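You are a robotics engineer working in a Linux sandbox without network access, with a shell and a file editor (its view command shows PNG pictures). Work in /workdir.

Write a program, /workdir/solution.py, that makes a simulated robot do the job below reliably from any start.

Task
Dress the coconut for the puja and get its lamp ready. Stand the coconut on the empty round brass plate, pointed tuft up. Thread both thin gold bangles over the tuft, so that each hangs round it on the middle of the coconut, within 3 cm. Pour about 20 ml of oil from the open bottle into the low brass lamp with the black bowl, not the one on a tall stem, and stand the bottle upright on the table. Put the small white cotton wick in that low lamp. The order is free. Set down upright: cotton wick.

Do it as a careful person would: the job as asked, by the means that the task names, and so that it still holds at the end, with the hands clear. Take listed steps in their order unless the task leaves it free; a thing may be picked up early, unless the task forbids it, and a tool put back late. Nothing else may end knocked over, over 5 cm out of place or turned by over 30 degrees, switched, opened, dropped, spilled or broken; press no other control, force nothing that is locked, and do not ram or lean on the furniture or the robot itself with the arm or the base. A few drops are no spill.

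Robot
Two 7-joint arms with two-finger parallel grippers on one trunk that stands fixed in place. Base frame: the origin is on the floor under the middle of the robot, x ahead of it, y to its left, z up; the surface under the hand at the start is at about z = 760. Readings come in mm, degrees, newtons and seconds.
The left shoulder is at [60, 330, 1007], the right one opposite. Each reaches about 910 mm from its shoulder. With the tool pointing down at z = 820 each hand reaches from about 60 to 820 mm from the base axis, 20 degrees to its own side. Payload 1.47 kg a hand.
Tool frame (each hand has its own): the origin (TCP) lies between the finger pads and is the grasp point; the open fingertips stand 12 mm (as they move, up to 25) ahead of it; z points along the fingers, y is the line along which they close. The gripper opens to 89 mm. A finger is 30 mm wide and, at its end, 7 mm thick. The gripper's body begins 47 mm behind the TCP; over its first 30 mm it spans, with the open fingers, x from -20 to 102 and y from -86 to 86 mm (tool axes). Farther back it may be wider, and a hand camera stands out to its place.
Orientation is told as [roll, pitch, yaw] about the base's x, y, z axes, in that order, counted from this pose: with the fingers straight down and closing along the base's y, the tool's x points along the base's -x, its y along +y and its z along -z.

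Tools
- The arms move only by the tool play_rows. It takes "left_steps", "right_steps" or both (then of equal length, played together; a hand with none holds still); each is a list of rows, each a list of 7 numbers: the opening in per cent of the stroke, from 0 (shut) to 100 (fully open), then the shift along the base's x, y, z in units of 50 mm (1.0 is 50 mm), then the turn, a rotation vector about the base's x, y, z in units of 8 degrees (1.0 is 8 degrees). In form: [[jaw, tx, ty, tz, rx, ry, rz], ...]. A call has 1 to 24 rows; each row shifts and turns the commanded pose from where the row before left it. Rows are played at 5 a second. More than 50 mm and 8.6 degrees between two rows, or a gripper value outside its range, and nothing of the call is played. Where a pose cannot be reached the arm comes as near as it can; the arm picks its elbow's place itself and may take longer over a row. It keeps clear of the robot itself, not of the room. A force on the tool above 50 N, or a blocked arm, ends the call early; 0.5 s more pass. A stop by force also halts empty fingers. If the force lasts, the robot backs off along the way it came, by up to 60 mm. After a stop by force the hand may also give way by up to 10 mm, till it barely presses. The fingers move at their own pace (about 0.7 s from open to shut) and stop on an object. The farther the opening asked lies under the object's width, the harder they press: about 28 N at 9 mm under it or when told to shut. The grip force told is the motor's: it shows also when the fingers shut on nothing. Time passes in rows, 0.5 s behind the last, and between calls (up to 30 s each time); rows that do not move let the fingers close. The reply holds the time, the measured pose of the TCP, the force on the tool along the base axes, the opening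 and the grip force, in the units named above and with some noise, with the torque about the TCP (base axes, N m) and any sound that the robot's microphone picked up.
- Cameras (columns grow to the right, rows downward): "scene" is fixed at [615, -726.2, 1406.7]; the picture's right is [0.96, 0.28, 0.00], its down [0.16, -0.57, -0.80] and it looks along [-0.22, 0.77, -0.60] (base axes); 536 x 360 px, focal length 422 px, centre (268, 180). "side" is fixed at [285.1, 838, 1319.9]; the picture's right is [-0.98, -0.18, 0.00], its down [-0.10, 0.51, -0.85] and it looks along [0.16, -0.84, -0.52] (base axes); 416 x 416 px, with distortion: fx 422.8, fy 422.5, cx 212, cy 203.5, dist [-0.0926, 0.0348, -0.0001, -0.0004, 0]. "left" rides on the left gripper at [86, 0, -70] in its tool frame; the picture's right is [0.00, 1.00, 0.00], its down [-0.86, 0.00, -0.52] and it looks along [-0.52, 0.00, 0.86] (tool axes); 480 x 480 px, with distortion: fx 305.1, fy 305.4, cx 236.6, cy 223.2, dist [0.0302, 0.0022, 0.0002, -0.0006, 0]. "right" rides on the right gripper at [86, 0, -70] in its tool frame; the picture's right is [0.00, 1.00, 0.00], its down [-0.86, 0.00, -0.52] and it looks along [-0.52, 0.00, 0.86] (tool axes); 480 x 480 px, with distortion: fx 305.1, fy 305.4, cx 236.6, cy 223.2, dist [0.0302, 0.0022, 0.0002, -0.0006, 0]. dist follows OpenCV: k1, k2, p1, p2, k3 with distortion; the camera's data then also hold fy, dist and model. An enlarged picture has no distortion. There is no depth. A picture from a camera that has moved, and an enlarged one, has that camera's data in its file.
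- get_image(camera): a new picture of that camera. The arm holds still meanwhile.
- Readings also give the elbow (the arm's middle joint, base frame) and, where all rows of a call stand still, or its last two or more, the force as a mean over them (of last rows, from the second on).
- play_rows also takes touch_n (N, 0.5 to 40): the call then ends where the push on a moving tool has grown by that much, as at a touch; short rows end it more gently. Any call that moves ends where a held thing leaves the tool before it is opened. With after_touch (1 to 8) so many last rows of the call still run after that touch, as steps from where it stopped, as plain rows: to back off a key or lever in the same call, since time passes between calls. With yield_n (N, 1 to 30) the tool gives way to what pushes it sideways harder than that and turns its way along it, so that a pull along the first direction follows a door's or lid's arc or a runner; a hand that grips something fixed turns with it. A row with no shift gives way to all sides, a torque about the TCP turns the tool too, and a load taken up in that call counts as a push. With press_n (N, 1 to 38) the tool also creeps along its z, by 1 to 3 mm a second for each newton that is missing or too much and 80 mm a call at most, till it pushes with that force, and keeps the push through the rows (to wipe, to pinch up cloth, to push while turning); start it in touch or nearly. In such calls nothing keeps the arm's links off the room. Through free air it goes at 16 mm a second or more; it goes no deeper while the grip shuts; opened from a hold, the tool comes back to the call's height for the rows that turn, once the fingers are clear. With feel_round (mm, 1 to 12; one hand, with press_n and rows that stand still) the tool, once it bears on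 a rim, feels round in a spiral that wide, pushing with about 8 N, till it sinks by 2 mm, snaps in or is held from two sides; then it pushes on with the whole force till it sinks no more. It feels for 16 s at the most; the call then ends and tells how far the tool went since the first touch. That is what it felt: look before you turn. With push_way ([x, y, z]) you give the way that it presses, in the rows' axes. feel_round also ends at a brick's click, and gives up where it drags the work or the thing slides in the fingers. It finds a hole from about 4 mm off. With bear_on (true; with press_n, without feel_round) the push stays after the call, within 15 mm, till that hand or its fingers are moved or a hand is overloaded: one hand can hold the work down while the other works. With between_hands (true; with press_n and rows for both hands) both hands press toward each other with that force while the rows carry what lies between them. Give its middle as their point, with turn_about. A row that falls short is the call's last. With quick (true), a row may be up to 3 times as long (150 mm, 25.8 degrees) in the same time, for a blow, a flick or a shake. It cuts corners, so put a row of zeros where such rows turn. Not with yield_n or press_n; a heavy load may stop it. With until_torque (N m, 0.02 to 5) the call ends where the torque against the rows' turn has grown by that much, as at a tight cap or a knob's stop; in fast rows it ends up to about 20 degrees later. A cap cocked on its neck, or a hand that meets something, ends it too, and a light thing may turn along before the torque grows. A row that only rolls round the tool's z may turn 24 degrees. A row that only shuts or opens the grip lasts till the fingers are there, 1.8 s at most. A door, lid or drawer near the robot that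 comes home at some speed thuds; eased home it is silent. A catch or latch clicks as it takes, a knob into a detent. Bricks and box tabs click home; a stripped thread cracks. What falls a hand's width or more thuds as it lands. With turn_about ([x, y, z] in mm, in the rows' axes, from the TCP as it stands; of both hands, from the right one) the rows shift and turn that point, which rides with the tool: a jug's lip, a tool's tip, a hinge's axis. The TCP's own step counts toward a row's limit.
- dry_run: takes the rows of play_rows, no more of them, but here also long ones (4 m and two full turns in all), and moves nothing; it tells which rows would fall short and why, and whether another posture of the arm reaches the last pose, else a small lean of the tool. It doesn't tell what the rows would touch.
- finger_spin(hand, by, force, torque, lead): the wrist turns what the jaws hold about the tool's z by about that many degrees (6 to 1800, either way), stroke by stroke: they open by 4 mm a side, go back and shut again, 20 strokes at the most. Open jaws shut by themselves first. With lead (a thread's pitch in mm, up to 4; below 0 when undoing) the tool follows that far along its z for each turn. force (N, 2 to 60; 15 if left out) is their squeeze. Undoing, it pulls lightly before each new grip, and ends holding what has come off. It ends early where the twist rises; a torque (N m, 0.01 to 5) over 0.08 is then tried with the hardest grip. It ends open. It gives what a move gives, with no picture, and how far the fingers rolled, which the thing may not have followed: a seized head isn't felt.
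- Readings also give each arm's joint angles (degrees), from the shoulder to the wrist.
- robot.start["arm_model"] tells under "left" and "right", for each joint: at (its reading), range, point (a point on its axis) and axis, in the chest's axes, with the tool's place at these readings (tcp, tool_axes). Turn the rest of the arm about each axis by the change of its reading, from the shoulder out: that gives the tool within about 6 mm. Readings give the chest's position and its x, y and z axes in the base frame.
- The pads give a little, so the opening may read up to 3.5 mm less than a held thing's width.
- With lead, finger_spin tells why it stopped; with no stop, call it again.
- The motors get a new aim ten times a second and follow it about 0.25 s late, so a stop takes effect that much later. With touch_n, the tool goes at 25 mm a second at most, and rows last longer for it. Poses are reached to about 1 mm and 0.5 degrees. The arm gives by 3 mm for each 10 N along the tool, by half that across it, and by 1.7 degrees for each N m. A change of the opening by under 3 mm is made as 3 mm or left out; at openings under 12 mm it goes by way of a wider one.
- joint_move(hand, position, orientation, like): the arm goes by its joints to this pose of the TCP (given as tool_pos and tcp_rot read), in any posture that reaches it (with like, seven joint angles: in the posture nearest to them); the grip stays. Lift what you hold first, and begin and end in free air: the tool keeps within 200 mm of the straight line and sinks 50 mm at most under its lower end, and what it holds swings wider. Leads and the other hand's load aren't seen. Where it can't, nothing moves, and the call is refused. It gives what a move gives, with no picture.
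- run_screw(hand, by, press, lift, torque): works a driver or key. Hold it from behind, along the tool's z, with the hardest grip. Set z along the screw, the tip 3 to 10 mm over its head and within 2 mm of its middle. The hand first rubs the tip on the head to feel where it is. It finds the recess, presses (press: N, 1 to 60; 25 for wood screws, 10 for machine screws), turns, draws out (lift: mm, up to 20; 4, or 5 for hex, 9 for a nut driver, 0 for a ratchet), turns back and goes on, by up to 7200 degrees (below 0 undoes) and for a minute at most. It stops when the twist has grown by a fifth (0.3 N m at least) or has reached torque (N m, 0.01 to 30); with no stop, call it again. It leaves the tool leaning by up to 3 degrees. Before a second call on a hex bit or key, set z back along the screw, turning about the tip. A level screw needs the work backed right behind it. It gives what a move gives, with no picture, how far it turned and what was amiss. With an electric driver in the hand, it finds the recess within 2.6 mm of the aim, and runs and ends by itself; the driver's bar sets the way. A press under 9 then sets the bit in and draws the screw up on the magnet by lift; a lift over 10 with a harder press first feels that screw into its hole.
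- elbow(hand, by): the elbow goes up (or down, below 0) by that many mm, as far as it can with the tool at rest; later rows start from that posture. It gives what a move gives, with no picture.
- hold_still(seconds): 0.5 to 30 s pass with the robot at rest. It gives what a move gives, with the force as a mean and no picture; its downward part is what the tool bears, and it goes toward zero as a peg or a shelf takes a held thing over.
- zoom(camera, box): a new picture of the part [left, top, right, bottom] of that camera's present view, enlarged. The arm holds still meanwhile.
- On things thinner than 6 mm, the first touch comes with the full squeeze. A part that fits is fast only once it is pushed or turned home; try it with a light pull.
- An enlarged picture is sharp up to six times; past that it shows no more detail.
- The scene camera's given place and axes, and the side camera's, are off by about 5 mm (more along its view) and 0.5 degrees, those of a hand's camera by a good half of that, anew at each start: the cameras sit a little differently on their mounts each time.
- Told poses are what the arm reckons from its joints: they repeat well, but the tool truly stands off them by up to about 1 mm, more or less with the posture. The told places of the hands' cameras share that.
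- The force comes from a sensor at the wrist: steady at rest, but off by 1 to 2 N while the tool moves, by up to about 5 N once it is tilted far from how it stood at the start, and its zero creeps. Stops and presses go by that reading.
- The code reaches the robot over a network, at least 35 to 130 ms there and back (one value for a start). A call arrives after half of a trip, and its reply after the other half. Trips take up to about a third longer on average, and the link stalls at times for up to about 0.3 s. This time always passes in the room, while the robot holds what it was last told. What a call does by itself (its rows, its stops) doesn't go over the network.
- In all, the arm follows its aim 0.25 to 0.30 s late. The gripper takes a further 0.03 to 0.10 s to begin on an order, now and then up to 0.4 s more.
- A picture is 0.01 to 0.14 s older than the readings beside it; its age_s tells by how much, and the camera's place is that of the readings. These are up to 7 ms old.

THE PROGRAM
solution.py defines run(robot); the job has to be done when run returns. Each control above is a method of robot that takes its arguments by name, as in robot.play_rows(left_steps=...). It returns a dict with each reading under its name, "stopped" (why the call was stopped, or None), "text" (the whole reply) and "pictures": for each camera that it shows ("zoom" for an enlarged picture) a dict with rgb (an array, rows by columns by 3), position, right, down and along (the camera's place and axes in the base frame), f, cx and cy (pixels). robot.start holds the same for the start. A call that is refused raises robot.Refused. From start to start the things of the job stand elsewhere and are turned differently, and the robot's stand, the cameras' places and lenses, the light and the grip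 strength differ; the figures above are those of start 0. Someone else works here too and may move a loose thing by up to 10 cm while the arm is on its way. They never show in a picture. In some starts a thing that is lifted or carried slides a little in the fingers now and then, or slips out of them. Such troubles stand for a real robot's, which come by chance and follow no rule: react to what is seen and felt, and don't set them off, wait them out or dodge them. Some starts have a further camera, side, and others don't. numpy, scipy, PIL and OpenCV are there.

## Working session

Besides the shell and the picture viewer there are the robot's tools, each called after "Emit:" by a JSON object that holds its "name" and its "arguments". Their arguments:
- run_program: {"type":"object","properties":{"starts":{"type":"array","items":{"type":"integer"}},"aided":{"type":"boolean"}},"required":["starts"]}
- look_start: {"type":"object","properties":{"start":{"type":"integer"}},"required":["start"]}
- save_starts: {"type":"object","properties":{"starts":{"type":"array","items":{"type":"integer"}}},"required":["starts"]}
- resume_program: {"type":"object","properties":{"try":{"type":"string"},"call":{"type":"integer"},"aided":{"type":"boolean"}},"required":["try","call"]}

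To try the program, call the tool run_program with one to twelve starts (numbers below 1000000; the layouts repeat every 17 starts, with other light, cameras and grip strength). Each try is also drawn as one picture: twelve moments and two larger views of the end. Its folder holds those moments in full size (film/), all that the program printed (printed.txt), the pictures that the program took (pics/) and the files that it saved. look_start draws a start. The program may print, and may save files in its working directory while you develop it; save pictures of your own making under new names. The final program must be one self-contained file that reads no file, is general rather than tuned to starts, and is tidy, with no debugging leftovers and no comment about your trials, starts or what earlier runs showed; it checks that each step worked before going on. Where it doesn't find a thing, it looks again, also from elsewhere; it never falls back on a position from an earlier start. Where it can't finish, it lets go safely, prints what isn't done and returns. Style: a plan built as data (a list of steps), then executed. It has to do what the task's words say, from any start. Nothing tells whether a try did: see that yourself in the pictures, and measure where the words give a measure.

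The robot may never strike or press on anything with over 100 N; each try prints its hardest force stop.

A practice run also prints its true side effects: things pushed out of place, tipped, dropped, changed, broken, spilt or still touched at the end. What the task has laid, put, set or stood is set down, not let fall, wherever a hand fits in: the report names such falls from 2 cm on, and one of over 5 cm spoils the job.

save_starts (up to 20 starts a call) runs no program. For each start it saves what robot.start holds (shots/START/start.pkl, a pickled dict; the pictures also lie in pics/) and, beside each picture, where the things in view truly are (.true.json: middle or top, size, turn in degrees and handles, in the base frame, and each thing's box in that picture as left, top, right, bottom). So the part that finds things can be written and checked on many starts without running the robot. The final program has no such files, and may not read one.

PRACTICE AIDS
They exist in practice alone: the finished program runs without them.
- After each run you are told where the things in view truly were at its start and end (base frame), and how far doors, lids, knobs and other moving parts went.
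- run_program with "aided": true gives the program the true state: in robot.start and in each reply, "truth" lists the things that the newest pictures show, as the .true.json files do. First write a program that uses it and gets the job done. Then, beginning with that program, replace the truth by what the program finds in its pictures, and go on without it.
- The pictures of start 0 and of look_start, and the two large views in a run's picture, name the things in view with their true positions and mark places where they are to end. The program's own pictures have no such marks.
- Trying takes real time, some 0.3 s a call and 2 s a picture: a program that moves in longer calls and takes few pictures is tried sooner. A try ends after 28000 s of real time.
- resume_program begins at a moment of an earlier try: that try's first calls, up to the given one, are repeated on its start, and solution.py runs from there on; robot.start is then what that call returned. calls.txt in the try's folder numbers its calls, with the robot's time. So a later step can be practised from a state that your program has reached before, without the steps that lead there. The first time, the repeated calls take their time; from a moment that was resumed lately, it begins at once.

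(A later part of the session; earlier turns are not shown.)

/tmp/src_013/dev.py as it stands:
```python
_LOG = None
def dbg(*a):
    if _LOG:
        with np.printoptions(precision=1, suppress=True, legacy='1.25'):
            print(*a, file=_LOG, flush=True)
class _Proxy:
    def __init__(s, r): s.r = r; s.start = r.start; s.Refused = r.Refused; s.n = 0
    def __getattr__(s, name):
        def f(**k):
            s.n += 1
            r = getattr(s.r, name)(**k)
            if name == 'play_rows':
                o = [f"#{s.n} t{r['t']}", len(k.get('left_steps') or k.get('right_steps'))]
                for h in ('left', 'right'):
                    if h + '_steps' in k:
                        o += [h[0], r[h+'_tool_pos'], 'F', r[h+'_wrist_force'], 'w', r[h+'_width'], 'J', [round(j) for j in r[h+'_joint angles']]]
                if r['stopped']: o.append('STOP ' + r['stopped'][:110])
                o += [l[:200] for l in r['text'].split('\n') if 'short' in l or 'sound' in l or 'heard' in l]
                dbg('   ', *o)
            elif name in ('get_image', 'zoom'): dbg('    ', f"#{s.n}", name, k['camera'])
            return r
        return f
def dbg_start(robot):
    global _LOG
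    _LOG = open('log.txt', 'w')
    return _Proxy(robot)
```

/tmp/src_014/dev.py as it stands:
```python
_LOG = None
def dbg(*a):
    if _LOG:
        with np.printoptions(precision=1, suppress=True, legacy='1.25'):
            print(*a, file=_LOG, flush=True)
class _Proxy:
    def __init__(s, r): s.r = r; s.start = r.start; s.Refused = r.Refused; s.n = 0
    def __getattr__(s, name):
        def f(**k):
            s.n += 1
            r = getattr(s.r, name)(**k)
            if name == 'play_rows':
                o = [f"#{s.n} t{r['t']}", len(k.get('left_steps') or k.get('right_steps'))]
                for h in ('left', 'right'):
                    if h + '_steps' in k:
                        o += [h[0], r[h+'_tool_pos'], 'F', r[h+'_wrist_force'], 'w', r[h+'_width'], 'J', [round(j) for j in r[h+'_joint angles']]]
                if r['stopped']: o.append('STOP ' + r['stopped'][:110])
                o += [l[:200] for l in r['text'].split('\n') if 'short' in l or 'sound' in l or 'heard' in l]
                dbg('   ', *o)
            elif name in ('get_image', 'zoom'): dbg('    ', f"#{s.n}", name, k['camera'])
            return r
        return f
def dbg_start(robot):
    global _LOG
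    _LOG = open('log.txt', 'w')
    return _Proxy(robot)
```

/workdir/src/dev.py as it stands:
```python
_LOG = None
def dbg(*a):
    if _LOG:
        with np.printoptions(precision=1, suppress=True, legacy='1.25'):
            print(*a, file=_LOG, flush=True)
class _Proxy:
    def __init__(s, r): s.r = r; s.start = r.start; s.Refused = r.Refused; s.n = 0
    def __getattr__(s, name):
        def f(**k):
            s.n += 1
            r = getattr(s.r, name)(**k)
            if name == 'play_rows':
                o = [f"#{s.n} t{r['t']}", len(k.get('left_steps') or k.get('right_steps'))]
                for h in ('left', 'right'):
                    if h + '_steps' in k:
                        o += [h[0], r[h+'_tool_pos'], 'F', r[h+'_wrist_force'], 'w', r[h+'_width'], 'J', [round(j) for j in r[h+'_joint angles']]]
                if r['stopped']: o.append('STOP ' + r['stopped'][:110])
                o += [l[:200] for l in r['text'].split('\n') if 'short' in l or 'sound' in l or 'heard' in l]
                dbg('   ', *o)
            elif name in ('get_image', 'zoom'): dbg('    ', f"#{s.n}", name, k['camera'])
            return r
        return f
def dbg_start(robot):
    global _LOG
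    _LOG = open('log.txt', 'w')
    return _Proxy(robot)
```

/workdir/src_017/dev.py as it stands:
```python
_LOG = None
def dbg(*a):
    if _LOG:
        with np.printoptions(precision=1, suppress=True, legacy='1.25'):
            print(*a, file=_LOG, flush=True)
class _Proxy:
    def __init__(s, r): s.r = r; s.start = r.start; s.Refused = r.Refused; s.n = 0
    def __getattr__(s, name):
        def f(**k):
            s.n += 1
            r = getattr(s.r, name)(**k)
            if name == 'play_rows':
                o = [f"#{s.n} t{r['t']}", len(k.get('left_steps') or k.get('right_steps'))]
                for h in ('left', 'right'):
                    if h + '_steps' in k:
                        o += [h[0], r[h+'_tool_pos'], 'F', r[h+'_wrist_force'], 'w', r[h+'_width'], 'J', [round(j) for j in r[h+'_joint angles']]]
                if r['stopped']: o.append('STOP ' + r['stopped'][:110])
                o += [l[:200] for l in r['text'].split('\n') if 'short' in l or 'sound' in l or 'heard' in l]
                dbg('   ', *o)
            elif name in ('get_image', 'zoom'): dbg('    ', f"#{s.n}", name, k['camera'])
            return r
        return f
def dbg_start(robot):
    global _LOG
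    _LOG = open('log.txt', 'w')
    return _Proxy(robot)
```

```bash
cd /workdir && for s in 62 103 48 31; do echo == $s; grep -E '^(tuft|pinch|rolled|TRUTH (after|tipped)|steep)' runs/029_start$s/log.txt | sed -E 's/Pose\(.*\) \[/[/; s/\.0//g; s/TRUTH //; s/(\.[0-9])[0-9]+/\1/g' | cut -c1-100 | tr '\n' '|' | sed 's/|tipped/\ntipped/g' | cut -c1-800; echo; done
```

```text
== 62
tipped 120 85 [([516, 394, 804], 102)]|tuft 2.8 104 116 104|steepest 65 1101651412522877|pinch 24.8 27.3|rolled 22.7 27.3 [-0.5  2.  16.6]|after [([573, 276, 838], 1)]
tipped 110 80 [([557, 319, 824], 60)]|tuft 2.9 102 136 60|steepest 0 138.2|pinch 30.1 27.6|rolled 27.5 27.6 [-0.4 -0.5  3.7]|after [([615, 261, 838], 0)]
tipped 150 90 [([480, 441, 804], 110)]|tuft 2.9 106 146 110|steepest 45 132.7|pinch 23.2 27.9|rolled 19.5 25.9 [-3.   1.6 19.5]|after [([602, 361, 838], 1)]|

== 103
tipped 150 85 [([445, 354, 801], 115)]|tuft 2.9 108 136 116|steepest 65 134.1|pinch 24 27.6|rolled 22.3 27 [-2.9  3.1 15.6]|after [([558, 248, 838], 0)]
tipped 110 80 [([535, 304, 818], 71)]|tuft 2.6 102 116 74|steepest 65 120.9|pinch 25.6 28.2|rolled 24.8 27.6 [-0.6  1.   8.9]|after [([577, 215, 838], 0)]
tipped 150 90 [([507, 251, 809], 95)]|tuft 2.9 104 136 94|steepest 25 147482010825169|pinch 25.9 28.3|rolled 23.2 28.4 [-1.4  1.1 13. ]|after [([603, 158, 838], 1)]|

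== 48
tipped 90 85 [([517, 443, 809], 95)]|tuft 2.2 104 88 92|steepest 65 76.2|pinch 24.8 27.5|rolled 23.3 27.9 [-1.3  1.1 19.8]|after [([514, 323, 838], 2)]
tipped 60 80 [([544, 383, 804], 102)]|tuft 2.2 104 104 100|steepest 65 99.9|pinch 12.6 3.6|after [([544, 375, 804], 102)]|tuft 2.1 108 104 102|steepest 65 100.9|pinch 21.1 25.2|rolled 19.6 26.4 [-2.   3.9 23.3]|after [([440, 290, 805], 110)]|tuft 2.4 106 142 110|steepest 45 148.3|pinch 21.8 25.2|rolled 18.1 16.4 [-3.4  4.7 20.6]|after [([464, 285, 804], 113)]|tuft 2.4 104 124 106|steepest 65 132.1|pinch 24.1 27.4|after [([481, 257, 814], 87)]|tuft 2.6 108 120 86|steepest 65 131.6|pinch 20.4 27.6|rolled 18.9 24.3 [-1.9  2.8 26.7]|after [([544, 151, 838], 0)]|

== 31
tipped 90 85 [([474, 309, 838], 0)]
tipped 50 80 [([485, 424, 802], 120)]|tuft 2.7 100 48 110|steepest 65 37.4|pinch 13.1 2.9|after [([482, 417, 802], 120)]|tuft 2.7 110 42 118|steepest 65 3299026095235004|after [([482, 417, 802], 120)]|tuft 2.3 106 42 116|steepest 65 32.1|after [([482, 417, 802], 120)]|tuft 2.6 102 44 112|steepest 65 34.1|after [([482, 417, 802], 120)]|tuft 2.6 100 44 110|steepest 65 34.1|pinch 12.5 1.6|rolled 11.5 0.1 [ 0.3  0.1 -0.7]|after [([460, 402, 809], 95)]|tuft 2.5 106 40 92|steepest 65 31.8|pinch 22.4 27.2|rolled 21.1 23.6 [ 5.1  4.3 15.9]|after [([462, 388, 802], 120)]|tuft 2.4 104 30 112|steepest 45 23.2|pinch 13.1 3.9|after [([460, 385, 802], 120)]|tuft 2.5 102 28 114|steepest 45 21.5|after [([460, 385, 802], 120)]|tuft 2.7 110 24 118|steepest 45 17.5|after [([460, 385, 802], 120)]|
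```

```bash
cd /workdir; ls; wc -l src/*; cat build.py
```

```text
__pycache__
ana.py
build.py
hooks
lib.py
pics
runs
shots
solution.py
src
src_017
start0
v
   59 src/a_head.py
  129 src/b_see.py
  196 src/c_move.py
  129 src/d_scene.py
   26 src/dev.py
   48 src/e_gauge.py
  619 src/f_job.py
   33 src/g_run.py
 1239 total
import glob,sys,re
src=''.join(open(f).read() for f in sorted(glob.glob('/workdir/src/[a-z]_*.py')))
if sys.argv[1:]==['final']:
    src=''.join(l for l in src.splitlines(True) if not re.match(r'\s*dbg\(',l) and not l.rstrip().endswith('# dbg'))
else:
    src+='\n\n'+open('/workdir/src/dev.py').read()+''.join('\n'+open(f).read() for f in sys.argv[1:])
open('/workdir/solution.py','w').write(src); compile(src,'s','exec'); print(src.count('\n'),'lines')
```

```bash
cd /workdir; python3 build.py final; wc solution.py; sed -n 1,420p solution.py
```

```text
1181 lines
 1181  6948 59787 solution.py
"""Dress the coconut for the puja and get its lamp ready.

Lengths are in mm, angles in degrees and forces in N, all in the base frame.
The things are found with the two hand cameras; PLAN, at the end, lists the steps.
"""
import math
from collections import namedtuple
from contextlib import suppress

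import cv2
import numpy as np
from scipy.ndimage import binary_erosion, binary_fill_holes
from scipy.spatial.transform import Rotation

TABLE = 760.0
UP = np.array([0.0, 0.0, 1.0])


class Setback(Exception):
    """A step did not go as planned; it is begun anew from a fresh look."""


def ensure(condition, trouble):
    if not condition:
        raise Setback(trouble)


def way(heading):
    """The level unit vector of a heading."""
    return np.array([math.cos(math.radians(heading)), math.sin(math.radians(heading)), 0.0])


def slant(heading, lean):
    """The unit vector that leans from the vertical toward a heading."""
    return math.sin(math.radians(lean)) * way(heading) + math.cos(math.radians(lean)) * UP


def bearing(start, end):
    return math.degrees(math.atan2(end[1] - start[1], end[0] - start[0]))


def near_heading(heading, other):
    """The same heading, told within half a turn of another."""
    return heading + 360 * round((other - heading) / 360)


def apart(a, b):
    """The distance of two points as seen from above."""
    return math.hypot(a[0] - b[0], a[1] - b[1])


def above(spot, z):
    return np.array([spot[0], spot[1], z], float)


def ramp(value, zero, one):
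    return np.clip((value - zero) / (one - zero), 0.0, 1.0)


# ---------------------------------------------------------------- seeing

# A thing is known by a level circle, at a height over its foot: a colour fills the
# ring `on` (inner and outer radius), and the colour `foil` is absent from the rings `off`.
Mark = namedtuple("Mark", "height colour on foil off least")
MARKS = {
    "plate": Mark(18, "brass", (79, 89.5), "brass", [(89.5, 99)], 0.45),
    "coconut": Mark(50, "husk", (35, 54), "husk", [(56, 70)], 0.35),
    "lamp": Mark(43, "dish", (33.5, 39), "dish", [(39.5, 47)], 0.42),
    "bottle": Mark(133, "red", (12.6, 15.6), "red", [(4, 9.5), (18.5, 23)], 0.3),
    "bangle": Mark(2.5, "gold", (32, 35), "gold", [(23, 28), (39, 44)], 0.3),
    "wick": Mark(5, "white", (0, 7.5), "solid", [(11, 17)], 0.55),
}
BALANCE = 81   # a bangle on the plate's rim leans outward if its middle is farther than this from the plate's
Sighting = namedtuple("Sighting", "score at")
NEAR_SIZES = (0.91, 0.94, 0.97, 1.0, 1.03, 1.06)   # from close by, the play in a camera's mount changes sizes


def ring_kernel(radii, step):
    size = math.ceil(radii[1] / step) + 1
    radius = np.hypot(*np.mgrid[-size:size + 1, -size:size + 1]) * step
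    kernel = ramp(radius, radii[1] + step / 2, radii[1] - step / 2)
    if radii[0] > 0:
        kernel *= ramp(radius, radii[0] - step / 2, radii[0] + step / 2)
    return (kernel / kernel.sum()).astype(np.float32)


def level_grid(centre, reach, step):
    """Points round a centre at its height, with rows along x and columns along y."""
    counts = np.ceil(np.broadcast_to(reach, 2) / step).astype(int)
    x, y = np.mgrid[-counts[0]:counts[0] + 1, -counts[1]:counts[1] + 1] * step
    return centre + np.stack([x, y, np.zeros_like(x)], -1)


class View:
    """A picture, sorted into colours by ratios that do not depend on the exposure."""

    def __init__(self, picture):
        self.camera = {key: np.asarray(value, float) for key, value in picture.items()
                       if key in ("position", "right", "down", "along", "f", "fy", "cx", "cy", "dist")
                       and value is not None}
        rgb = cv2.GaussianBlur(np.asarray(picture["rgb"], np.float32), (0, 0), 0.6)
        red, green, blue = cv2.split(np.log(rgb + 4))
        self.green = green
        yellow, pale = green - (red + blue) / 2, blue - red
        woody = (np.abs(yellow) < 0.05) & (pale < -0.3)
        grey = ramp(pale, -0.52, -0.38) * ramp(green - np.median(green), 0.65, 0.5)
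        yellow += 0.01
        pale -= np.percentile(pale[woody], 40) if woody.mean() > 0.15 else -0.65
        warm, cloth = ramp(pale, 0.45, 0.28), ramp(pale, 1.1, 1.3)
        wood = ramp(np.abs(yellow), 0.08, 0.05) * warm
        brass = ramp(yellow, 0.1, 0.2) * warm
        husk = ramp(yellow, 0.025, 0.065) * ramp(yellow, 0.22, 0.17) * ramp(pale, 0.25, 0.1)
        pool = binary_erosion(binary_fill_holes(brass > 0.5)) * (1 - husk)
        self.colours = {
            "wood": wood,
            "flat": np.maximum(wood, cloth),
            "solid": 1 - np.maximum(wood, cloth),
            "brass": brass,
            "dish": np.maximum(brass, pool),
            "glint": brass * ramp(cv2.morphologyEx(green, cv2.MORPH_TOPHAT, np.ones((13, 13))), 0.2, 0.5),
            "gold": ramp(yellow, 0.02, 0.14) * warm,
            "husk": husk,
            "red": ramp(yellow, -0.02, -0.16) * warm,
            "grey": grey,
            "white": (1 - warm) * ramp(pale, 1.0, 0.85) * ramp(green, 4.0, 4.4),
        }

    def sample(self, layer, points):
        """The values of a layer of the picture at a 2-D array of points in the room."""
        camera = self.camera
        rays = points - camera["position"]
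        depth = np.maximum(rays @ camera["along"], 1.0)
        x, y = np.clip(rays @ camera["right"] / depth, -2, 2), np.clip(rays @ camera["down"] / depth, -2, 2)
        k1, k2, p1, p2, k3 = camera.get("dist", np.zeros(5))
        r2 = x * x + y * y
        gain = 1 + r2 * (k1 + r2 * (k2 + r2 * k3))
        u = camera["cx"] + camera["f"] * (x * gain + 2 * p1 * x * y + p2 * (r2 + 2 * x * x))
        v = camera["cy"] + camera.get("fy", camera["f"]) * (y * gain + 2 * p2 * x * y + p1 * (r2 + 2 * y * y))
        return cv2.remap(layer.astype(np.float32), u.astype(np.float32), v.astype(np.float32), cv2.INTER_LINEAR)

    def find(self, mark, near, reach, step=0.5, sizes=(1.0,)):
        """Where things with this mark stand on the level of `near`, within reach of it; best first."""
        rim = mark.off[-1][1] * max(sizes) + 2 * step
        grid = level_grid(near + mark.height * UP, np.add(reach, rim), step)
        colour, foil = (self.sample(self.colours[name], grid) for name in (mark.colour, mark.foil))

        def fit(size):
            on, *off = (ring_kernel(size * np.array(radii), step) for radii in (mark.on, *mark.off))
            return cv2.filter2D(colour, -1, on) - 1.5 * np.max([cv2.filter2D(foil, -1, ring) for ring in off], axis=0)

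        score = np.max([fit(size) for size in sizes], axis=0)
        inner = (slice(int(rim / step), -int(rim / step)),) * 2
        score, grid = score[inner], grid[inner]
        found = []
        while score.max() > mark.least and len(found) < 6:
            peak = np.unravel_index(score.argmax(), score.shape)
            found.append(Sighting(float(score[peak]), above(grid[peak], near[2])))
            score[np.linalg.norm(grid - grid[peak], axis=-1) < rim] = 0
        return found

    def tuft_fit(self, tips, axes):
        """For a 2-D array of points and directions, how well a coconut's tuft that ends there fits the picture."""
        aside = np.cross(axes, tips - self.camera["position"])
        aside /= np.linalg.norm(aside, axis=-1, keepdims=True)

        def husk(off, *aheads):
            return np.mean([self.sample(self.colours["husk"], tips + ahead * axes + off * aside) for ahead in aheads], 0)

        return husk(0, -3, -7, -12, -18) - np.max([husk(0, 4, 8), husk(-14, -4, -10), husk(14, -4, -10)], 0)

    def leaning_bangle(self, plate):
        """Heading and distance, from the plate's middle, of a bangle that leans on its rim; None if none does."""
        radius, turn = np.meshgrid(np.arange(54.0, 125, 2), np.radians(np.arange(-75, 76, 5)), indexing="ij")
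        lean = np.interp(radius, [BALANCE - 1, BALANCE + 1, 124], [0.26, -0.44, -0.26])

        def outer_arc(outward, size):
            along = size * np.cos(turn)
            local = np.dstack([radius + along * np.cos(lean), size * np.sin(turn),
                               np.interp(radius, [92, 124], [15, 10]) + along * np.sin(lean)])
            return self.sample(self.colours["glint"], plate + local @ [way(outward), way(outward + 90), UP]).mean(axis=1)

        score = np.array([outer_arc(outward, 32.5) - np.maximum(outer_arc(outward, 26), outer_arc(outward, 39))
                          for outward in range(360)])
        outward, row = np.unravel_index(score.argmax(), score.shape)
        return (float(outward), float(radius[row, 0])) if score.max() > 0.35 else None


# ---------------------------------------------------------------- moving

CAMERA = np.array([86.0, 0.0, -70.0])   # a hand's camera, in its tool frame
CAMERA_LEAN = 31                        # the tilt at which that camera looks straight down
STROKE = 89.0                           # the widest opening
HIGH = TABLE + 205                      # a tool at this height passes over all the things
ELBOW_ROOM = 380                        # how far to the side an idle hand keeps from a working one
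SHOULDERS = {"left": np.array([60.0, 330.0, 1007.0]), "right": np.array([60.0, -330.0, 1007.0])}


class Pose(namedtuple("Pose", "at heading tilt")):
    """A tool with its camera toward `heading` and its fingers raised that way by `tilt` from straight down."""

    @classmethod
    def placing(cls, local, at, heading, tilt):
        """The pose that puts a point of the tool at a place."""
        return cls(at - cls(at, heading, tilt).axes @ local, heading, tilt)

    @property
    def axes(self):
        cos, sin = math.cos(math.radians(self.tilt)), math.sin(math.radians(self.tilt))
        x, z = cos * way(self.heading) + sin * UP, sin * way(self.heading) - cos * UP
        return np.column_stack([x, way(self.heading - 90), z])

    def shifted(self, shift):
        return self._replace(at=self.at + shift)

    def at_height(self, z):
        return self._replace(at=above(self.at, z))

    def toward(self, other, share):
        return Pose(*(a + (b - a) * share for a, b in zip(self, other)))


def fingertips(opening):
    """How far the fingertips stand ahead of the tool's centre."""
    return float(np.interp(opening, [27, 49, 62, 71, 80, 89], [25, 23.1, 20.5, 18.6, 15.6, 12]))


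def eased(count):
    """Shares of a way that starts and ends gently."""
    return (1 - np.cos(np.linspace(0, math.pi, count + 1)[1:])) / 2


class Hand:
    """One arm: its readings and the pose that it was last sent to."""

    def __init__(self, name, readings):
        self.name, self.readings = name, readings
        self.shoulder = SHOULDERS[name]
        self.side = 1 if name == "left" else -1
        self.opening = STROKE
        self.picture = None   # the latest of its camera
        self.take_stand()

    def read(self, what):
        return np.asarray(self.readings[f"{self.name}_{what}"], float)

    def facing(self, spot):
        return bearing(self.shoulder, spot)

    def misses(self, pose):
        return np.linalg.norm(self.read("tool_pos") - pose.at)

    def take_stand(self):
        """Go on from where the tool is; the last joint tells how far round it has wound."""
        at = self.read("tool_pos")
        self.axes = Rotation.from_euler("xyz", self.read("tcp_rot"), degrees=True).as_matrix() * [-1, 1, -1]
        heading = bearing((0, 0), self.axes[:, 1]) + 90
        tilt = math.degrees(math.atan2(self.axes[:, 2] @ way(heading), -self.axes[2, 2]))
        wound = self.facing(at) + self.side * self.read("joint angles")[6]
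        self.pose = Pose(at, near_heading(heading, wound), tilt)

    def rows(self, path):
        rows, at, axes = [], self.pose.at, self.axes
        for pose in path:
            turn = Rotation.from_matrix(pose.axes @ axes.T).as_rotvec(degrees=True)
            rows.append([100 * self.opening / STROKE, *((pose.at - at) / 50).tolist(), *(turn / 8).tolist()])
            at, axes = pose.at, pose.axes
        return rows


class Body:
    """The robot's controls, in terms of poses."""

    def __init__(self, robot):
        self.robot = robot
        self.readings = dict(robot.start)
        self.hands = [Hand(name, self.readings) for name in ("left", "right")]

    def other(self, hand):
        return self.hands[hand is self.hands[0]]

    def nearest(self, spot):
        return min(self.hands, key=lambda hand: apart(hand.shoulder, spot))

    def play(self, paths, **options):
        """Take hands along paths of equal length; returns why that ended early, if it did."""
        for first in range(0, len(next(iter(paths.values()))), 24):
            parts = {hand: path[first:first + 24] for hand, path in paths.items()}
            reply = self.robot.play_rows(**{f"{hand.name}_steps": hand.rows(part) for hand, part in parts.items()},
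                                         **options)
            self.readings.update(reply)
            stopped = reply["stopped"]
            if "out of reach" in reply["text"] and any(hand.misses(part[-1]) > 6 for hand, part in parts.items()):
                stopped = stopped or "a pose is out of reach"
            for hand, part in parts.items():
                hand.pose, hand.axes = part[-1], part[-1].axes
                if stopped:
                    hand.take_stand()
            if stopped:
                return stopped
        return None

    def follow(self, paths, **options):
        stopped = self.play(paths, **options)
        ensure(not stopped, stopped)

    def move(self, goals, speed=45, spin=7.5, **options):
        """Take hands straight to their goals, by at most `speed` mm and `spin` degrees a row."""
        span = max(max(np.linalg.norm(goal.at - hand.pose.at) / speed,
                       math.hypot(goal.heading - hand.pose.heading, goal.tilt - hand.pose.tilt) / spin)
                   for hand, goal in goals.items())
        shares = eased(max(1, math.ceil(span * math.pi / 2)))
        self.follow({hand: [hand.pose.toward(goal, share) for share in shares] for hand, goal in goals.items()},
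                    **options)

    def travel(self, goals, **options):
        """Like move, but up and over all the things; an idle hand makes way."""
        if len(goals) == 1:
            (hand, goal), = goals.items()
            idle = self.other(hand)
            lacking = ELBOW_ROOM - idle.side * (idle.pose.at[1] - goal.at[1])
            if lacking > 0:
                goals = {hand: goal, idle: idle.pose.shifted(lacking * way(90 * idle.side))}
        low = {hand: hand.pose.at_height(HIGH) for hand in goals if hand.pose.at[2] < HIGH - 1}
        if low:
            self.move(low, speed=30)
        self.move({hand: goal.at_height(max(HIGH, goal.at[2])) for hand, goal in goals.items()}, **options)
        for hand in goals:
            if hand.misses(hand.pose) > 2.5:
                hand.take_stand()
        if any(np.linalg.norm(goal.at - hand.pose.at) > 1 for hand, goal in goals.items()):
            self.move(goals, speed=25)

    def unfold(self, hand, pose, posture):
        """Go by the joints to a pose high in the air, so that the arm is in a known posture."""
        turn = Rotation.from_matrix(pose.axes * [-1, 1, -1]).as_euler("xyz", degrees=True)
        with suppress(self.robot.Refused):
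            self.readings.update(self.robot.joint_move(hand=hand.name, position=pose.at.tolist(),
                                                       orientation=turn.tolist(), like=posture))
            hand.take_stand()

    def feel_down(self, hand, depth, speed=1.5, force=2.5):
        """Lower a hand by up to `depth`; returns whether it touched something on the way."""
        start, count = hand.pose, max(1, math.ceil(depth / speed))
        path = [start.shifted(-UP * depth * (row + 1) / count) for row in range(count)]
        stopped = self.play({hand: path}, touch_n=force)
        ensure(not stopped or "as much as was asked" in stopped, stopped)
        return bool(stopped)

    def grip(self, hand, opening):
        """Set the fingers; returns the opening that they come to."""
        hand.opening = opening
        self.play({hand: [hand.pose]})
        return float(hand.read("width"))

    def forces(self, seconds):
        """The mean force on each tool while the robot stands still."""
        self.readings.update(self.robot.hold_still(seconds=seconds))
        return {hand: hand.read("mean force") for hand in self.hands}

    def reaches(self, paths):
        reply = self.robot.dry_run(**{f"{hand.name}_steps": hand.rows(path) for hand, path in paths.items()})
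        return not any("would fall short" in key for key in reply)

    def look(self, hand):
        hand.picture = self.robot.get_image(camera=hand.name)["pictures"][hand.name]
        return View(hand.picture)

    def look_closely(self, hand, spot, radius):
        """An enlarged view of what lies round a point."""
        x, y, z = hand.pose.axes.T @ (spot - hand.pose.at) - CAMERA
        cos, sin = math.cos(math.radians(CAMERA_LEAN)), math.sin(math.radians(CAMERA_LEAN))
        down, depth = -cos * x - sin * z, cos * z - sin * x
        picture = hand.picture
        size = min(np.shape(picture["rgb"])[:2])
        half = min(picture["f"] * radius / depth, size / 2 - 1)
        u, v = np.clip([picture["cx"] + picture["f"] * y / depth, picture["cy"] + picture["f"] * down / depth],
                       half, size - half)
        box = [float(edge) for edge in (u - half, v - half, u + half, v + half)]
        return View(self.robot.zoom(camera=hand.name, box=box)["pictures"]["zoom"])


# ---------------------------------------------------------------- the table and the room on it

# Each thing as stacked cylinders (radius, height), to keep the hands clear of it.
SHAPES = {
    "plate": [(90, 18)],
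    "lamp": [(47, 43), (9, 52)],
    "bottle": [(26, 110), (16, 149)],
    "coconut": [(54, 80), (44, 104), (27, 128), (13, 161)],
    "bangle": [(35, 6)],
    "wick": [(9, 29)],
}
BANGLES = 2
WORK_AREA = (np.array([540.0, 0.0, TABLE]), (250, 650))   # its middle and half its size
CELL = 5.0


def hand_balls(opening):
    """Balls (x, y, z, radius) in the tool frame that fill the hand and the wrist."""
    tip, pad = fingertips(opening), opening / 2
    link = np.interp(opening, [30, STROKE], [56, 76]), np.interp(opening, [30, STROKE], [-47, -70])
    paired = [(11, pad + 4, tip - 4, 5), (-11, pad + 4, tip - 4, 5), (0, pad + 4, tip - 25, 14),
              (0, pad + 7, tip - 45, 15), (0, *link, 12), (3, 28, -75, 28), (0, 22, -120, 36), (45, 55, -247, 78)]
    single = [(3, 0, -75, 28), (-42, 0, -101, 25), (93, 0, -83, 21), (60, 0, -108, 12),
              (0, 0, -170, 50), (0, 0, -245, 60)]
    return np.array(paired + [(x, -y, z, radius) for x, y, z, radius in paired] + single, float)


def bulky(mask):
    """What is left of a map of cells without its pinholes and its small patches."""
    for change, size in ((cv2.MORPH_CLOSE, 3), (cv2.MORPH_OPEN, 15)):
        mask = cv2.morphologyEx(mask.astype(np.uint8), change, cv2.getStructuringElement(cv2.MORPH_ELLIPSE, (size, size)))
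    return mask > 0


def distances(mask):
    """How far each cell is from the nearest one outside the mask."""
    return CELL * cv2.distanceTransform(mask.astype(np.uint8), cv2.DIST_L2, 5)
```

```bash
cd /workdir; sed -n 420,800p solution.py
```

```text
def overlap(kind, place, other_kind, other_place):
    """Whether two things could not both stand at these places."""
    room = SHAPES[kind][0][0] + SHAPES[other_kind][0][0] - 25
    return apart(place, other_place) < room and {kind, other_kind} != {"coconut", "plate"}


class Scene:
    """Where the things stand, where the table is bare and where the other things are: low dishes, the tall red box."""

    def __init__(self):
        self.things = {kind: [] for kind in MARKS}
        self.cells = level_grid(*WORK_AREA, CELL)
        self.bare = self.clutter = None

    def __getitem__(self, kind):
        return self.things[kind][0]

    def survey(self, views):
        """Map the table from views of all of it; returns the kinds of things that they show."""
        def anywhere(*names):
            return np.max([view.sample(view.colours[name], self.cells) for view in views for name in names], 0) > 0.5

        x, y = self.cells[:, 0, 0], self.cells[0, :, 1]
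        wood = anywhere("wood")
        edge = x[np.argmax(wood[:, np.abs(y) < 500].mean(1) > 0.4)]
        shown = []
        for kind, mark in MARKS.items():
            sightings = [seen for view in views for seen in view.find(mark, *WORK_AREA, step=1.5)]
            places = []
            for seen in sorted(sightings, key=lambda seen: -seen.score):
                if (seen.at[0] > edge and len(places) < (BANGLES if kind == "bangle" else 1)
                        and not any(overlap(kind, seen.at, *other) for other in shown)):
                    places.append(seen.at)
                    shown.append((kind, seen.at))
            if places or kind in ("bangle", "wick"):
                self.things[kind] = places
        other = ~anywhere("flat", "brass", "husk") & (self.cells[..., 0] > edge)
        for plate in self.things["plate"]:
            other &= np.linalg.norm(self.cells - plate, axis=-1) > 90
        tall = other & (anywhere("red") | ~anywhere("flat", "solid"))
        self.clutter = [(height, distances(~bulky(mask))) for height, mask in ((35, other), (115, tall))]
        for bangle in self.things["bangle"]:
            wood |= np.linalg.norm(self.cells - bangle, axis=-1) < 48
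        self.bare = distances(np.pad(wood, 1))[1:-1, 1:-1]
        return {kind for kind, _ in shown}

    def note(self, kind, place):
        """Correct the place of the thing of this kind that was known to be nearest."""
        others = sorted(self.things[kind], key=lambda known: apart(known, place))[1:]
        self.things[kind] = [place] + others

    def bare_spot(self, hands, near, toward):
        """A bare place with room round it that these hands reach, near one place and on the way toward another."""
        def distance(place):
            return np.linalg.norm(self.cells[..., :2] - place[:2], axis=-1)

        cost = distance(near) + 0.5 * distance(toward) + np.interp(self.bare, [0, 55, 95], [2300, 100, 0])
        for hand in hands:
            cost += 10 * np.maximum(distance(hand.shoulder) - 590, 0)
        for place in self.things["coconut"] + self.things["bottle"] + self.things["lamp"]:
            cost += 10 * np.maximum(160 - distance(place), 0)
        return self.cells[np.unravel_index(cost.argmin(), cost.shape)]

    def crowding(self, poses, opening, but=(), load=()):
        """By how many mm a hand at these poses, with the balls of its load, comes too near to things."""
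        balls = np.vstack([hand_balls(opening), np.reshape(load, (-1, 4))])
        centres = np.concatenate([pose.at + balls[:, :3] @ pose.axes.T for pose in poses])
        radii = np.tile(balls[:, 3], len(poses))
        cell = np.round((centres - self.cells[0, 0])[:, :2] / CELL).astype(int)
        row, column = np.clip(cell, 0, np.subtract(self.bare.shape, 1)).T
        blocks = [(free[row, column], TABLE + height) for height, free in self.clutter]
        blocks += [(np.linalg.norm(centres[:, :2] - place[:2], axis=1) - radius, place[2] + height)
                   for kind, places in self.things.items() if kind not in but
                   for place in places for radius, height in SHAPES[kind]]
        gap = 15.0
        for aside, top in blocks:
            over = centres[:, 2] - top
            outside = np.hypot(np.maximum(aside, 0), np.maximum(over, 0))
            gap = min(gap, np.min(outside + np.minimum(np.maximum(aside, over), 0) - radii))
        return 15.0 - gap


def strain(hand, pose):
    """By how many mm a pose takes the wrist out of the range where the arm works well."""
    reach = np.linalg.norm(pose.at - 247 * pose.axes[:, 2] - hand.shoulder)
    return max(0.0, 350 - reach, reach - 640)


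# ---------------------------------------------------------------- measuring the oil

# The inside of the lamp's bowl: radius, height over the table, and the ml that fill it so far.
BOWL = np.array([(6, 22, 0.2), (20, 22, 1), (26, 22.2, 2), (28, 23, 3), (29.5, 25, 8),
                 (32, 29, 20), (33.25, 31, 26.5), (34.5, 34.5, 39), (35, 36.5, 47)])
FAINT_EDGE, DARK_EDGE = 0.035, 0.22   # steps in brightness at the edge of running oil and of oil at rest
MENISCUS_ML = 5.0                     # oil at rest creeps up the wall and reads so much too high
LAMP_RIM = Mark(43, "brass", (36.5, 39), "brass", [(39, 41.5)], -0.2)


class Gauge:
    """A hand camera that reads the oil in the lamp off its edge on the far wall of the bowl."""

    def __init__(self, body, hand, lamp):
        self.body, self.hand, self.lamp = body, hand, lamp
        self.lamp = self.find_rim(self.look(), 24, 0.25)
        arc = np.r_[0, np.cumsum(np.hypot(*np.diff(BOWL[:, :2], axis=0).T))]
        radius, height, self.ml = (np.interp(np.arange(0, arc[-1], 0.2), arc, column) for column in BOWL.T)
        spokes = np.array([way(hand.pose.heading + turn) for turn in range(-70, 71, 2)])
        self.wall = self.lamp + radius[:, None, None] * spokes + height[:, None, None] * UP

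    @staticmethod
    def stand(hand, lamp):
        """Where the hand watches from: its own side, flat enough to see under the bottle's neck."""
        heading = -90 * hand.side
        return Pose.placing(CAMERA, lamp - 322 * way(heading) + 300 * UP, heading, 56)

    def look(self):
        return self.body.look_closely(self.hand, self.lamp + 30 * UP, 60)

    def find_rim(self, view, reach, step):
        found = view.find(LAMP_RIM, self.lamp, reach, step)
        ensure(found and apart(found[0].at, self.lamp) < reach - 1, "the lamp is not where it was")
        return found[0].at

    def read(self):
        """The ml of oil in the lamp."""
        view = self.look()
        self.find_rim(view, 7, 1.0)
        light = cv2.blur(view.sample(view.green, self.wall), (3, 3))
        rise = np.median(light[6:] - light[:-6], axis=1)
        if rise.max() < FAINT_EDGE:
            return 0.0
        return max(0.0, float(self.ml[rise.argmax() + 3]) - MENISCUS_ML * (rise.max() > DARK_EDGE))


# ---------------------------------------------------------------- the job

# Places to see the table from, as (x, y to the hand's own side, z, tilt); the hands rest at the first.
LOOKOUTS = [(400, 280, 1250, 37), (520, 480, 1180, 28), (520, 150, 1180, 28), (400, 330, 1110, 28)]
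REST_POSTURE = [0, -60, 10, 145, 5, 57, 0]    # the joint angles there

BOTTLE_TILT, BOTTLE_GRIP, BOTTLE_TOP, BOTTLE_MOUTH = 65, 72, 148, 12.6
BOTTLE_HELD = 44                              # a narrower grip has slid up to the bottle's neck
BOTTLE_BRINK = 82                             # tipped so far, it does not pour yet
CRADLE_TILT, CRADLE_HEIGHT, CRADLE_OVER = 52, 45, 160
CRADLE_CORNER = np.array([15.0, 0.0, 12.0])   # between the upper corners of the open fingertips
CRADLE_WIDE, CRADLE_NEAR, CRADLE_FORCE = 56, 33, 10
CRADLE_POSTURE = [0, 20, 0, 110, 60, 65, -125]   # joint angles with the elbow and the wrist high
BELLY, TUFT = 52, 105                         # the radius of the coconut's round body; from its middle to its tip
TUFT_PINCH = np.array([-9.0, 0.0, 18.0])      # near the corner of the fingertips away from the camera
CENTRED = 18                                  # so near the plate's middle the coconut is well placed
PLATE_FLOOR, LAMP_FLOOR = 4, 22
WICK_GRIP = 37                                # the tool's height over the foot of the wick it holds
HOOK_CORNER = np.array([15.0, 0.0, 25.0])     # the corner of the shut fingertips on the camera's side
BANGLE_SEAT, OVER_TUFT = 114, 174             # the heights at which a bangle rests, and passes over the tuft

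# Carried things as balls (x, y, z, radius) in the tool frame.
LOADS = {"wick": [(0, 0, WICK_GRIP - 8, 9)], "bangle": [(*32 * way(turn)[:2], 16, 4) for turn in range(0, 360, 20)]}

HELD_BOTTLE = MARKS["bottle"]._replace(off=[(5, 11.5), (16.5, 21)])
HUNG_BANGLE = Mark(BANGLE_SEAT + 2, "brass", (31.5, 34.5), "brass", [(18, 25)], 0.55)
OILED_WICK = Mark(5, "grey", (0, 7), "grey", [(10.5, 14)], 0.35)


class Job:
    def __init__(self, robot):
        self.body = Body(robot)
        self.scene = Scene()
        self.chance = np.random.default_rng(0)
        self.setbacks = 0      # of the step in hand
        self.oiled = False

    def ranked(self, options, cost):
        """The options, cheapest first; after a setback, others that are nearly as good get their turn."""
        return sorted(options, key=lambda option: cost(option) + 2 * self.setbacks * self.chance.random())

    # ------------------------------------------------ looking

    def watching(self, x, y, z, tilt):
        return {hand: Pose.placing(CAMERA, np.array([x, hand.side * y, z]), 0, tilt) for hand in self.body.hands}

    def withdraw(self, lookout=LOOKOUTS[0]):
        self.body.travel(self.watching(*lookout))
        for hand in self.body.hands:
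            if hand.opening < STROKE:
                self.body.grip(hand, STROKE)

    def untangle(self):
        """Withdraw, and bring an arm that has wound itself up back to its plain posture."""
        with suppress(Setback, self.body.robot.Refused):
            self.withdraw()
        for hand, pose in self.watching(*LOOKOUTS[0]).items():
            if hand.pose.at[2] > HIGH - 50 and np.abs(hand.read("joint angles") - REST_POSTURE).max() > 45:
                self.body.unfold(hand, pose, REST_POSTURE)

    def survey(self, *needed):
        """Look over the table, from further places until the needed things are seen."""
        views = []
        for lookout in LOOKOUTS:
            self.withdraw(lookout)
            views += [self.body.look(hand) for hand in self.body.hands]
            missing = set(needed) - self.scene.survey(views)
            if not missing:
                break
        if len(views) > 2:
            self.withdraw()
        ensure(not missing, f"could not find the {' and the '.join(sorted(missing))}")

    def confirm(self, view, kind, slack, mark=None):
        """The exact place of a thing that should still be about where it was last seen."""
        known, slack = self.scene[kind], slack + 1.5 * self.setbacks
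        found = view.find(mark or MARKS[kind], known, slack + 4, sizes=NEAR_SIZES)
        ensure(found and apart(found[0].at, known) < slack, f"the {kind} is not where it was")
        self.scene.note(kind, found[0].at)
        return found[0].at

    def from_above(self, hand, spot):
        """An enlarged view from straight over a place on the table."""
        self.body.travel({hand: Pose.placing(CAMERA, above(spot, TABLE + 345), hand.facing(spot), 22)})
        return self.body.look_closely(hand, spot + 40 * UP, 145)

    def inspect(self, hand, kind):
        return self.confirm(self.from_above(hand, self.scene[kind]), kind, 40)

    def roomiest(self, hand, at, opening, but):
        """The pose, fingers down, that leaves a hand the most room at a point."""
        def cost(pose):
            return (self.scene.crowding([pose, pose.shifted(50 * UP)], opening, but)
                    + abs(pose.heading - hand.facing(at)) / 60)
        best = self.ranked([Pose(at, hand.facing(at) + turn, 0) for turn in range(-150, 151, 10)], cost)[0]
        return best

    def close_in(self, hand, kind, pose):
        """Come down over a small thing with the fingers open, looking at it on the way."""
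        self.body.travel({hand: pose.at_height(HIGH)})
        place = self.confirm(self.body.look_closely(hand, self.scene[kind], 75), kind, 15)
        self.body.move({hand: pose._replace(at=above(place, TABLE + 75))}, speed=25)
        return self.confirm(self.body.look_closely(hand, place, 60), kind, 8)

    def carry_low(self, hand, goal, kind):
        """Bring a small thing over a goal, no higher than the things on the way require."""
        for z in np.arange(max(hand.pose.at[2], goal.at[2]) + 15, HIGH + 25, 10):
            path = [hand.pose.toward(goal, share).at_height(z) for share in np.linspace(0, 1, 30)]
            if self.scene.crowding(path, hand.read("width"), [kind], LOADS[kind]) < 2:
                break
        self.body.move({hand: hand.pose.at_height(hand.pose.at[2] + 12)}, speed=6)
        self.body.move({hand: path[0]}, speed=20)
        self.body.move({hand: path[-1]}, speed=30)

    # ------------------------------------------------ the oil

    def pour_oil(self, ml):
        self.survey("bottle", "lamp")
        body, hand = self.body, self.body.nearest(self.scene["lamp"])
        if not self.oiled:
            watcher = body.other(hand)
            bottle, lamp = self.inspect(hand, "bottle"), self.inspect(hand, "lamp")
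            grasp, heading = self.plan_pour(hand, bottle, lamp)
            body.travel({hand: self.before(grasp).at_height(HIGH), watcher: Gauge.stand(watcher, lamp)})
            gauge = Gauge(body, watcher, lamp)
            try:
                held_lip = self.take_bottle(hand, grasp)
                self.empty_into_lamp(hand, gauge, grasp, heading, held_lip, ml)
            finally:
                self.stand_bottle(hand, grasp)
        self.inspect(hand, "bottle")

    def see_bottle(self):
        self.survey("bottle")

    @staticmethod
    def before(grasp, share=1.0):
        return grasp.shifted(share * (40 * UP - 85 * way(grasp.heading)))

    @staticmethod
    def lip_in_hand(grasp, foot):
        """The pouring edge of an upright bottle that stands at `foot`, in the tool frame."""
        return grasp.axes.T @ (foot + BOTTLE_TOP * UP + BOTTLE_MOUTH * way(grasp.heading) - grasp.at)

    @staticmethod
    def tipped(lip, lamp, heading, angle):
        """The pose that tips the bottle by an angle, its lip as low over the lamp as its body allows."""
        back = np.interp(angle, [0, 30, 60], [60, 30, 8])
        height = np.interp(angle, [0, 30, 60, 75, 90, 105], [208, 165, 112, 85, 68, 64])
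        return Pose.placing(lip, lamp - back * way(heading) + height * UP, heading, BOTTLE_TILT - angle)

    def plan_pour(self, hand, bottle, lamp):
        """The grasp and the heading to pour along; both come from the side, where the wrist turns freely."""
        turns = [-hand.side * turn for turn in range(45, 121, 15)]
        grasps = [Pose(bottle + BOTTLE_GRIP * UP - 5 * way(heading), heading, BOTTLE_TILT)
                  for heading in hand.facing(bottle) + np.array(turns)]
        lip = self.lip_in_hand(grasps[0], bottle)
        pours = [[self.tipped(lip, lamp, hand.facing(lamp) + turn, angle) for angle in (0, 30, 60, 80, 100)]
                 for turn in turns]

        def cost(poses, spot, but):
            return (3 * self.scene.crowding(poses, STROKE, but) + max(strain(hand, pose) for pose in poses)
                    + abs(abs(poses[0].heading - hand.facing(spot)) - 60) / 10)

        options = [(cost([grasp, self.before(grasp)], bottle, ["bottle"]), grasp) for grasp in grasps]
        ways = [(cost(poses, lamp, ["bottle", "lamp"]), poses) for poses in pours]
        pairs = [(a + b, grasp, poses) for a, grasp in options for b, poses in ways]
        for total, grasp, poses in self.ranked(pairs, lambda pair: pair[0])[:12]:
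            before = self.before(grasp)
            if self.body.reaches({hand: [before.at_height(HIGH), before, grasp, grasp.shifted(60 * UP), *poses]}):
                return grasp, poses[0].heading
        raise Setback("found no way to hold the bottle over the lamp")

    def take_bottle(self, hand, grasp):
        """Grip and lift the bottle; returns a function that looks where its lip now is in the tool frame."""
        body = self.body
        body.move({hand: self.before(grasp)}, speed=25)
        for share in (0.6, 0.0):
            self.confirm(body.look(hand), "bottle", 14)
            body.move({hand: self.before(grasp, share)}, speed=10, touch_n=5)
        self.confirm(body.look(hand), "bottle", 12)
        ensure(BOTTLE_HELD < body.grip(hand, 0) < 54, "the fingers did not close on the bottle")
        camera, foot = body.look(hand).camera, grasp.at + 5 * way(grasp.heading) - BOTTLE_GRIP * UP

        def foot_by_collar():
            """Where the bottle would stand if the hand, with its camera, were back at the grasp."""
            view = body.look(hand)
            view.camera = camera
            found = [seen for slid in range(-10, 31, 2) for seen in view.find(HELD_BOTTLE, foot - slid * UP, 16)[:1]]
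            ensure(found and hand.read("width") > BOTTLE_HELD, "the bottle has slid down in the fingers")
            best = max(found, key=lambda seen: seen.score)
            return best.at

        error = foot_by_collar() - foot
        body.move({hand: grasp.shifted(12 * UP)}, speed=6)
        return lambda: self.lip_in_hand(grasp, foot_by_collar() - error)

    def empty_into_lamp(self, hand, gauge, grasp, heading, held_lip, ml):
        body, lamp = self.body, self.scene["lamp"]
        body.move({hand: grasp.shifted(60 * UP)}, speed=15)
        body.move({hand: self.tipped(held_lip(), lamp, heading, 0)}, speed=25, spin=6)
        lip, angle = held_lip(), 0.0

        def tip(to, spin):
            nonlocal angle
            count = max(1, math.ceil(abs(to - angle) / spin))
            path = [self.tipped(lip, lamp, heading, angle + (to - angle) * share) for share in eased(count)]
            try:
                body.follow({hand: path})
            finally:
                angle = BOTTLE_TILT - hand.pose.tilt
            ensure(hand.read("width") > BOTTLE_HELD, "the bottle has slid down in the fingers")

        try:
            for stage in (25, 50):
                tip(stage, 3.5)
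                lip = held_lip()
            brink = BOTTLE_BRINK
            for _ in range(4):
                poured = gauge.read()
                if poured > ml - 2.5:
                    self.oiled = True
                    return
                tip(brink, 2)
                flow, clock = 0.0, body.readings["t"]
                while poured + 0.9 * flow < ml and angle < 104:
                    tip(angle + (np.clip(0.2 * (1.4 - flow), -0.3, 0.25) if poured else 0.5), 2)
                    level = max(poured, gauge.read())
                    flow = 0.35 * flow + 0.65 * (level - poured) / (body.readings["t"] - clock)
                    poured, clock = level, body.readings["t"]
                brink = angle - 2
                tip(angle - 12, 6)
                body.forces(2.0)
            raise Setback("the bottle gives too little oil")
        finally:
            tip(0, 3.5)

    def stand_bottle(self, hand, grasp):
        """Put the bottle, if it is held, back where it stood, down to a touch, and back away."""
        body = self.body
        if hand.opening < STROKE and hand.read("width") > 15:
            if apart(hand.pose.at, grasp.at) > 10:
                over = grasp.shifted((60 if hand.read("width") > BOTTLE_HELD else 125) * UP)
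                with suppress(Setback):
                    body.move({hand: hand.pose.at_height(max(over.at[2], hand.pose.at[2]))}, speed=15)
                    body.move({hand: over}, speed=25, spin=6)
```

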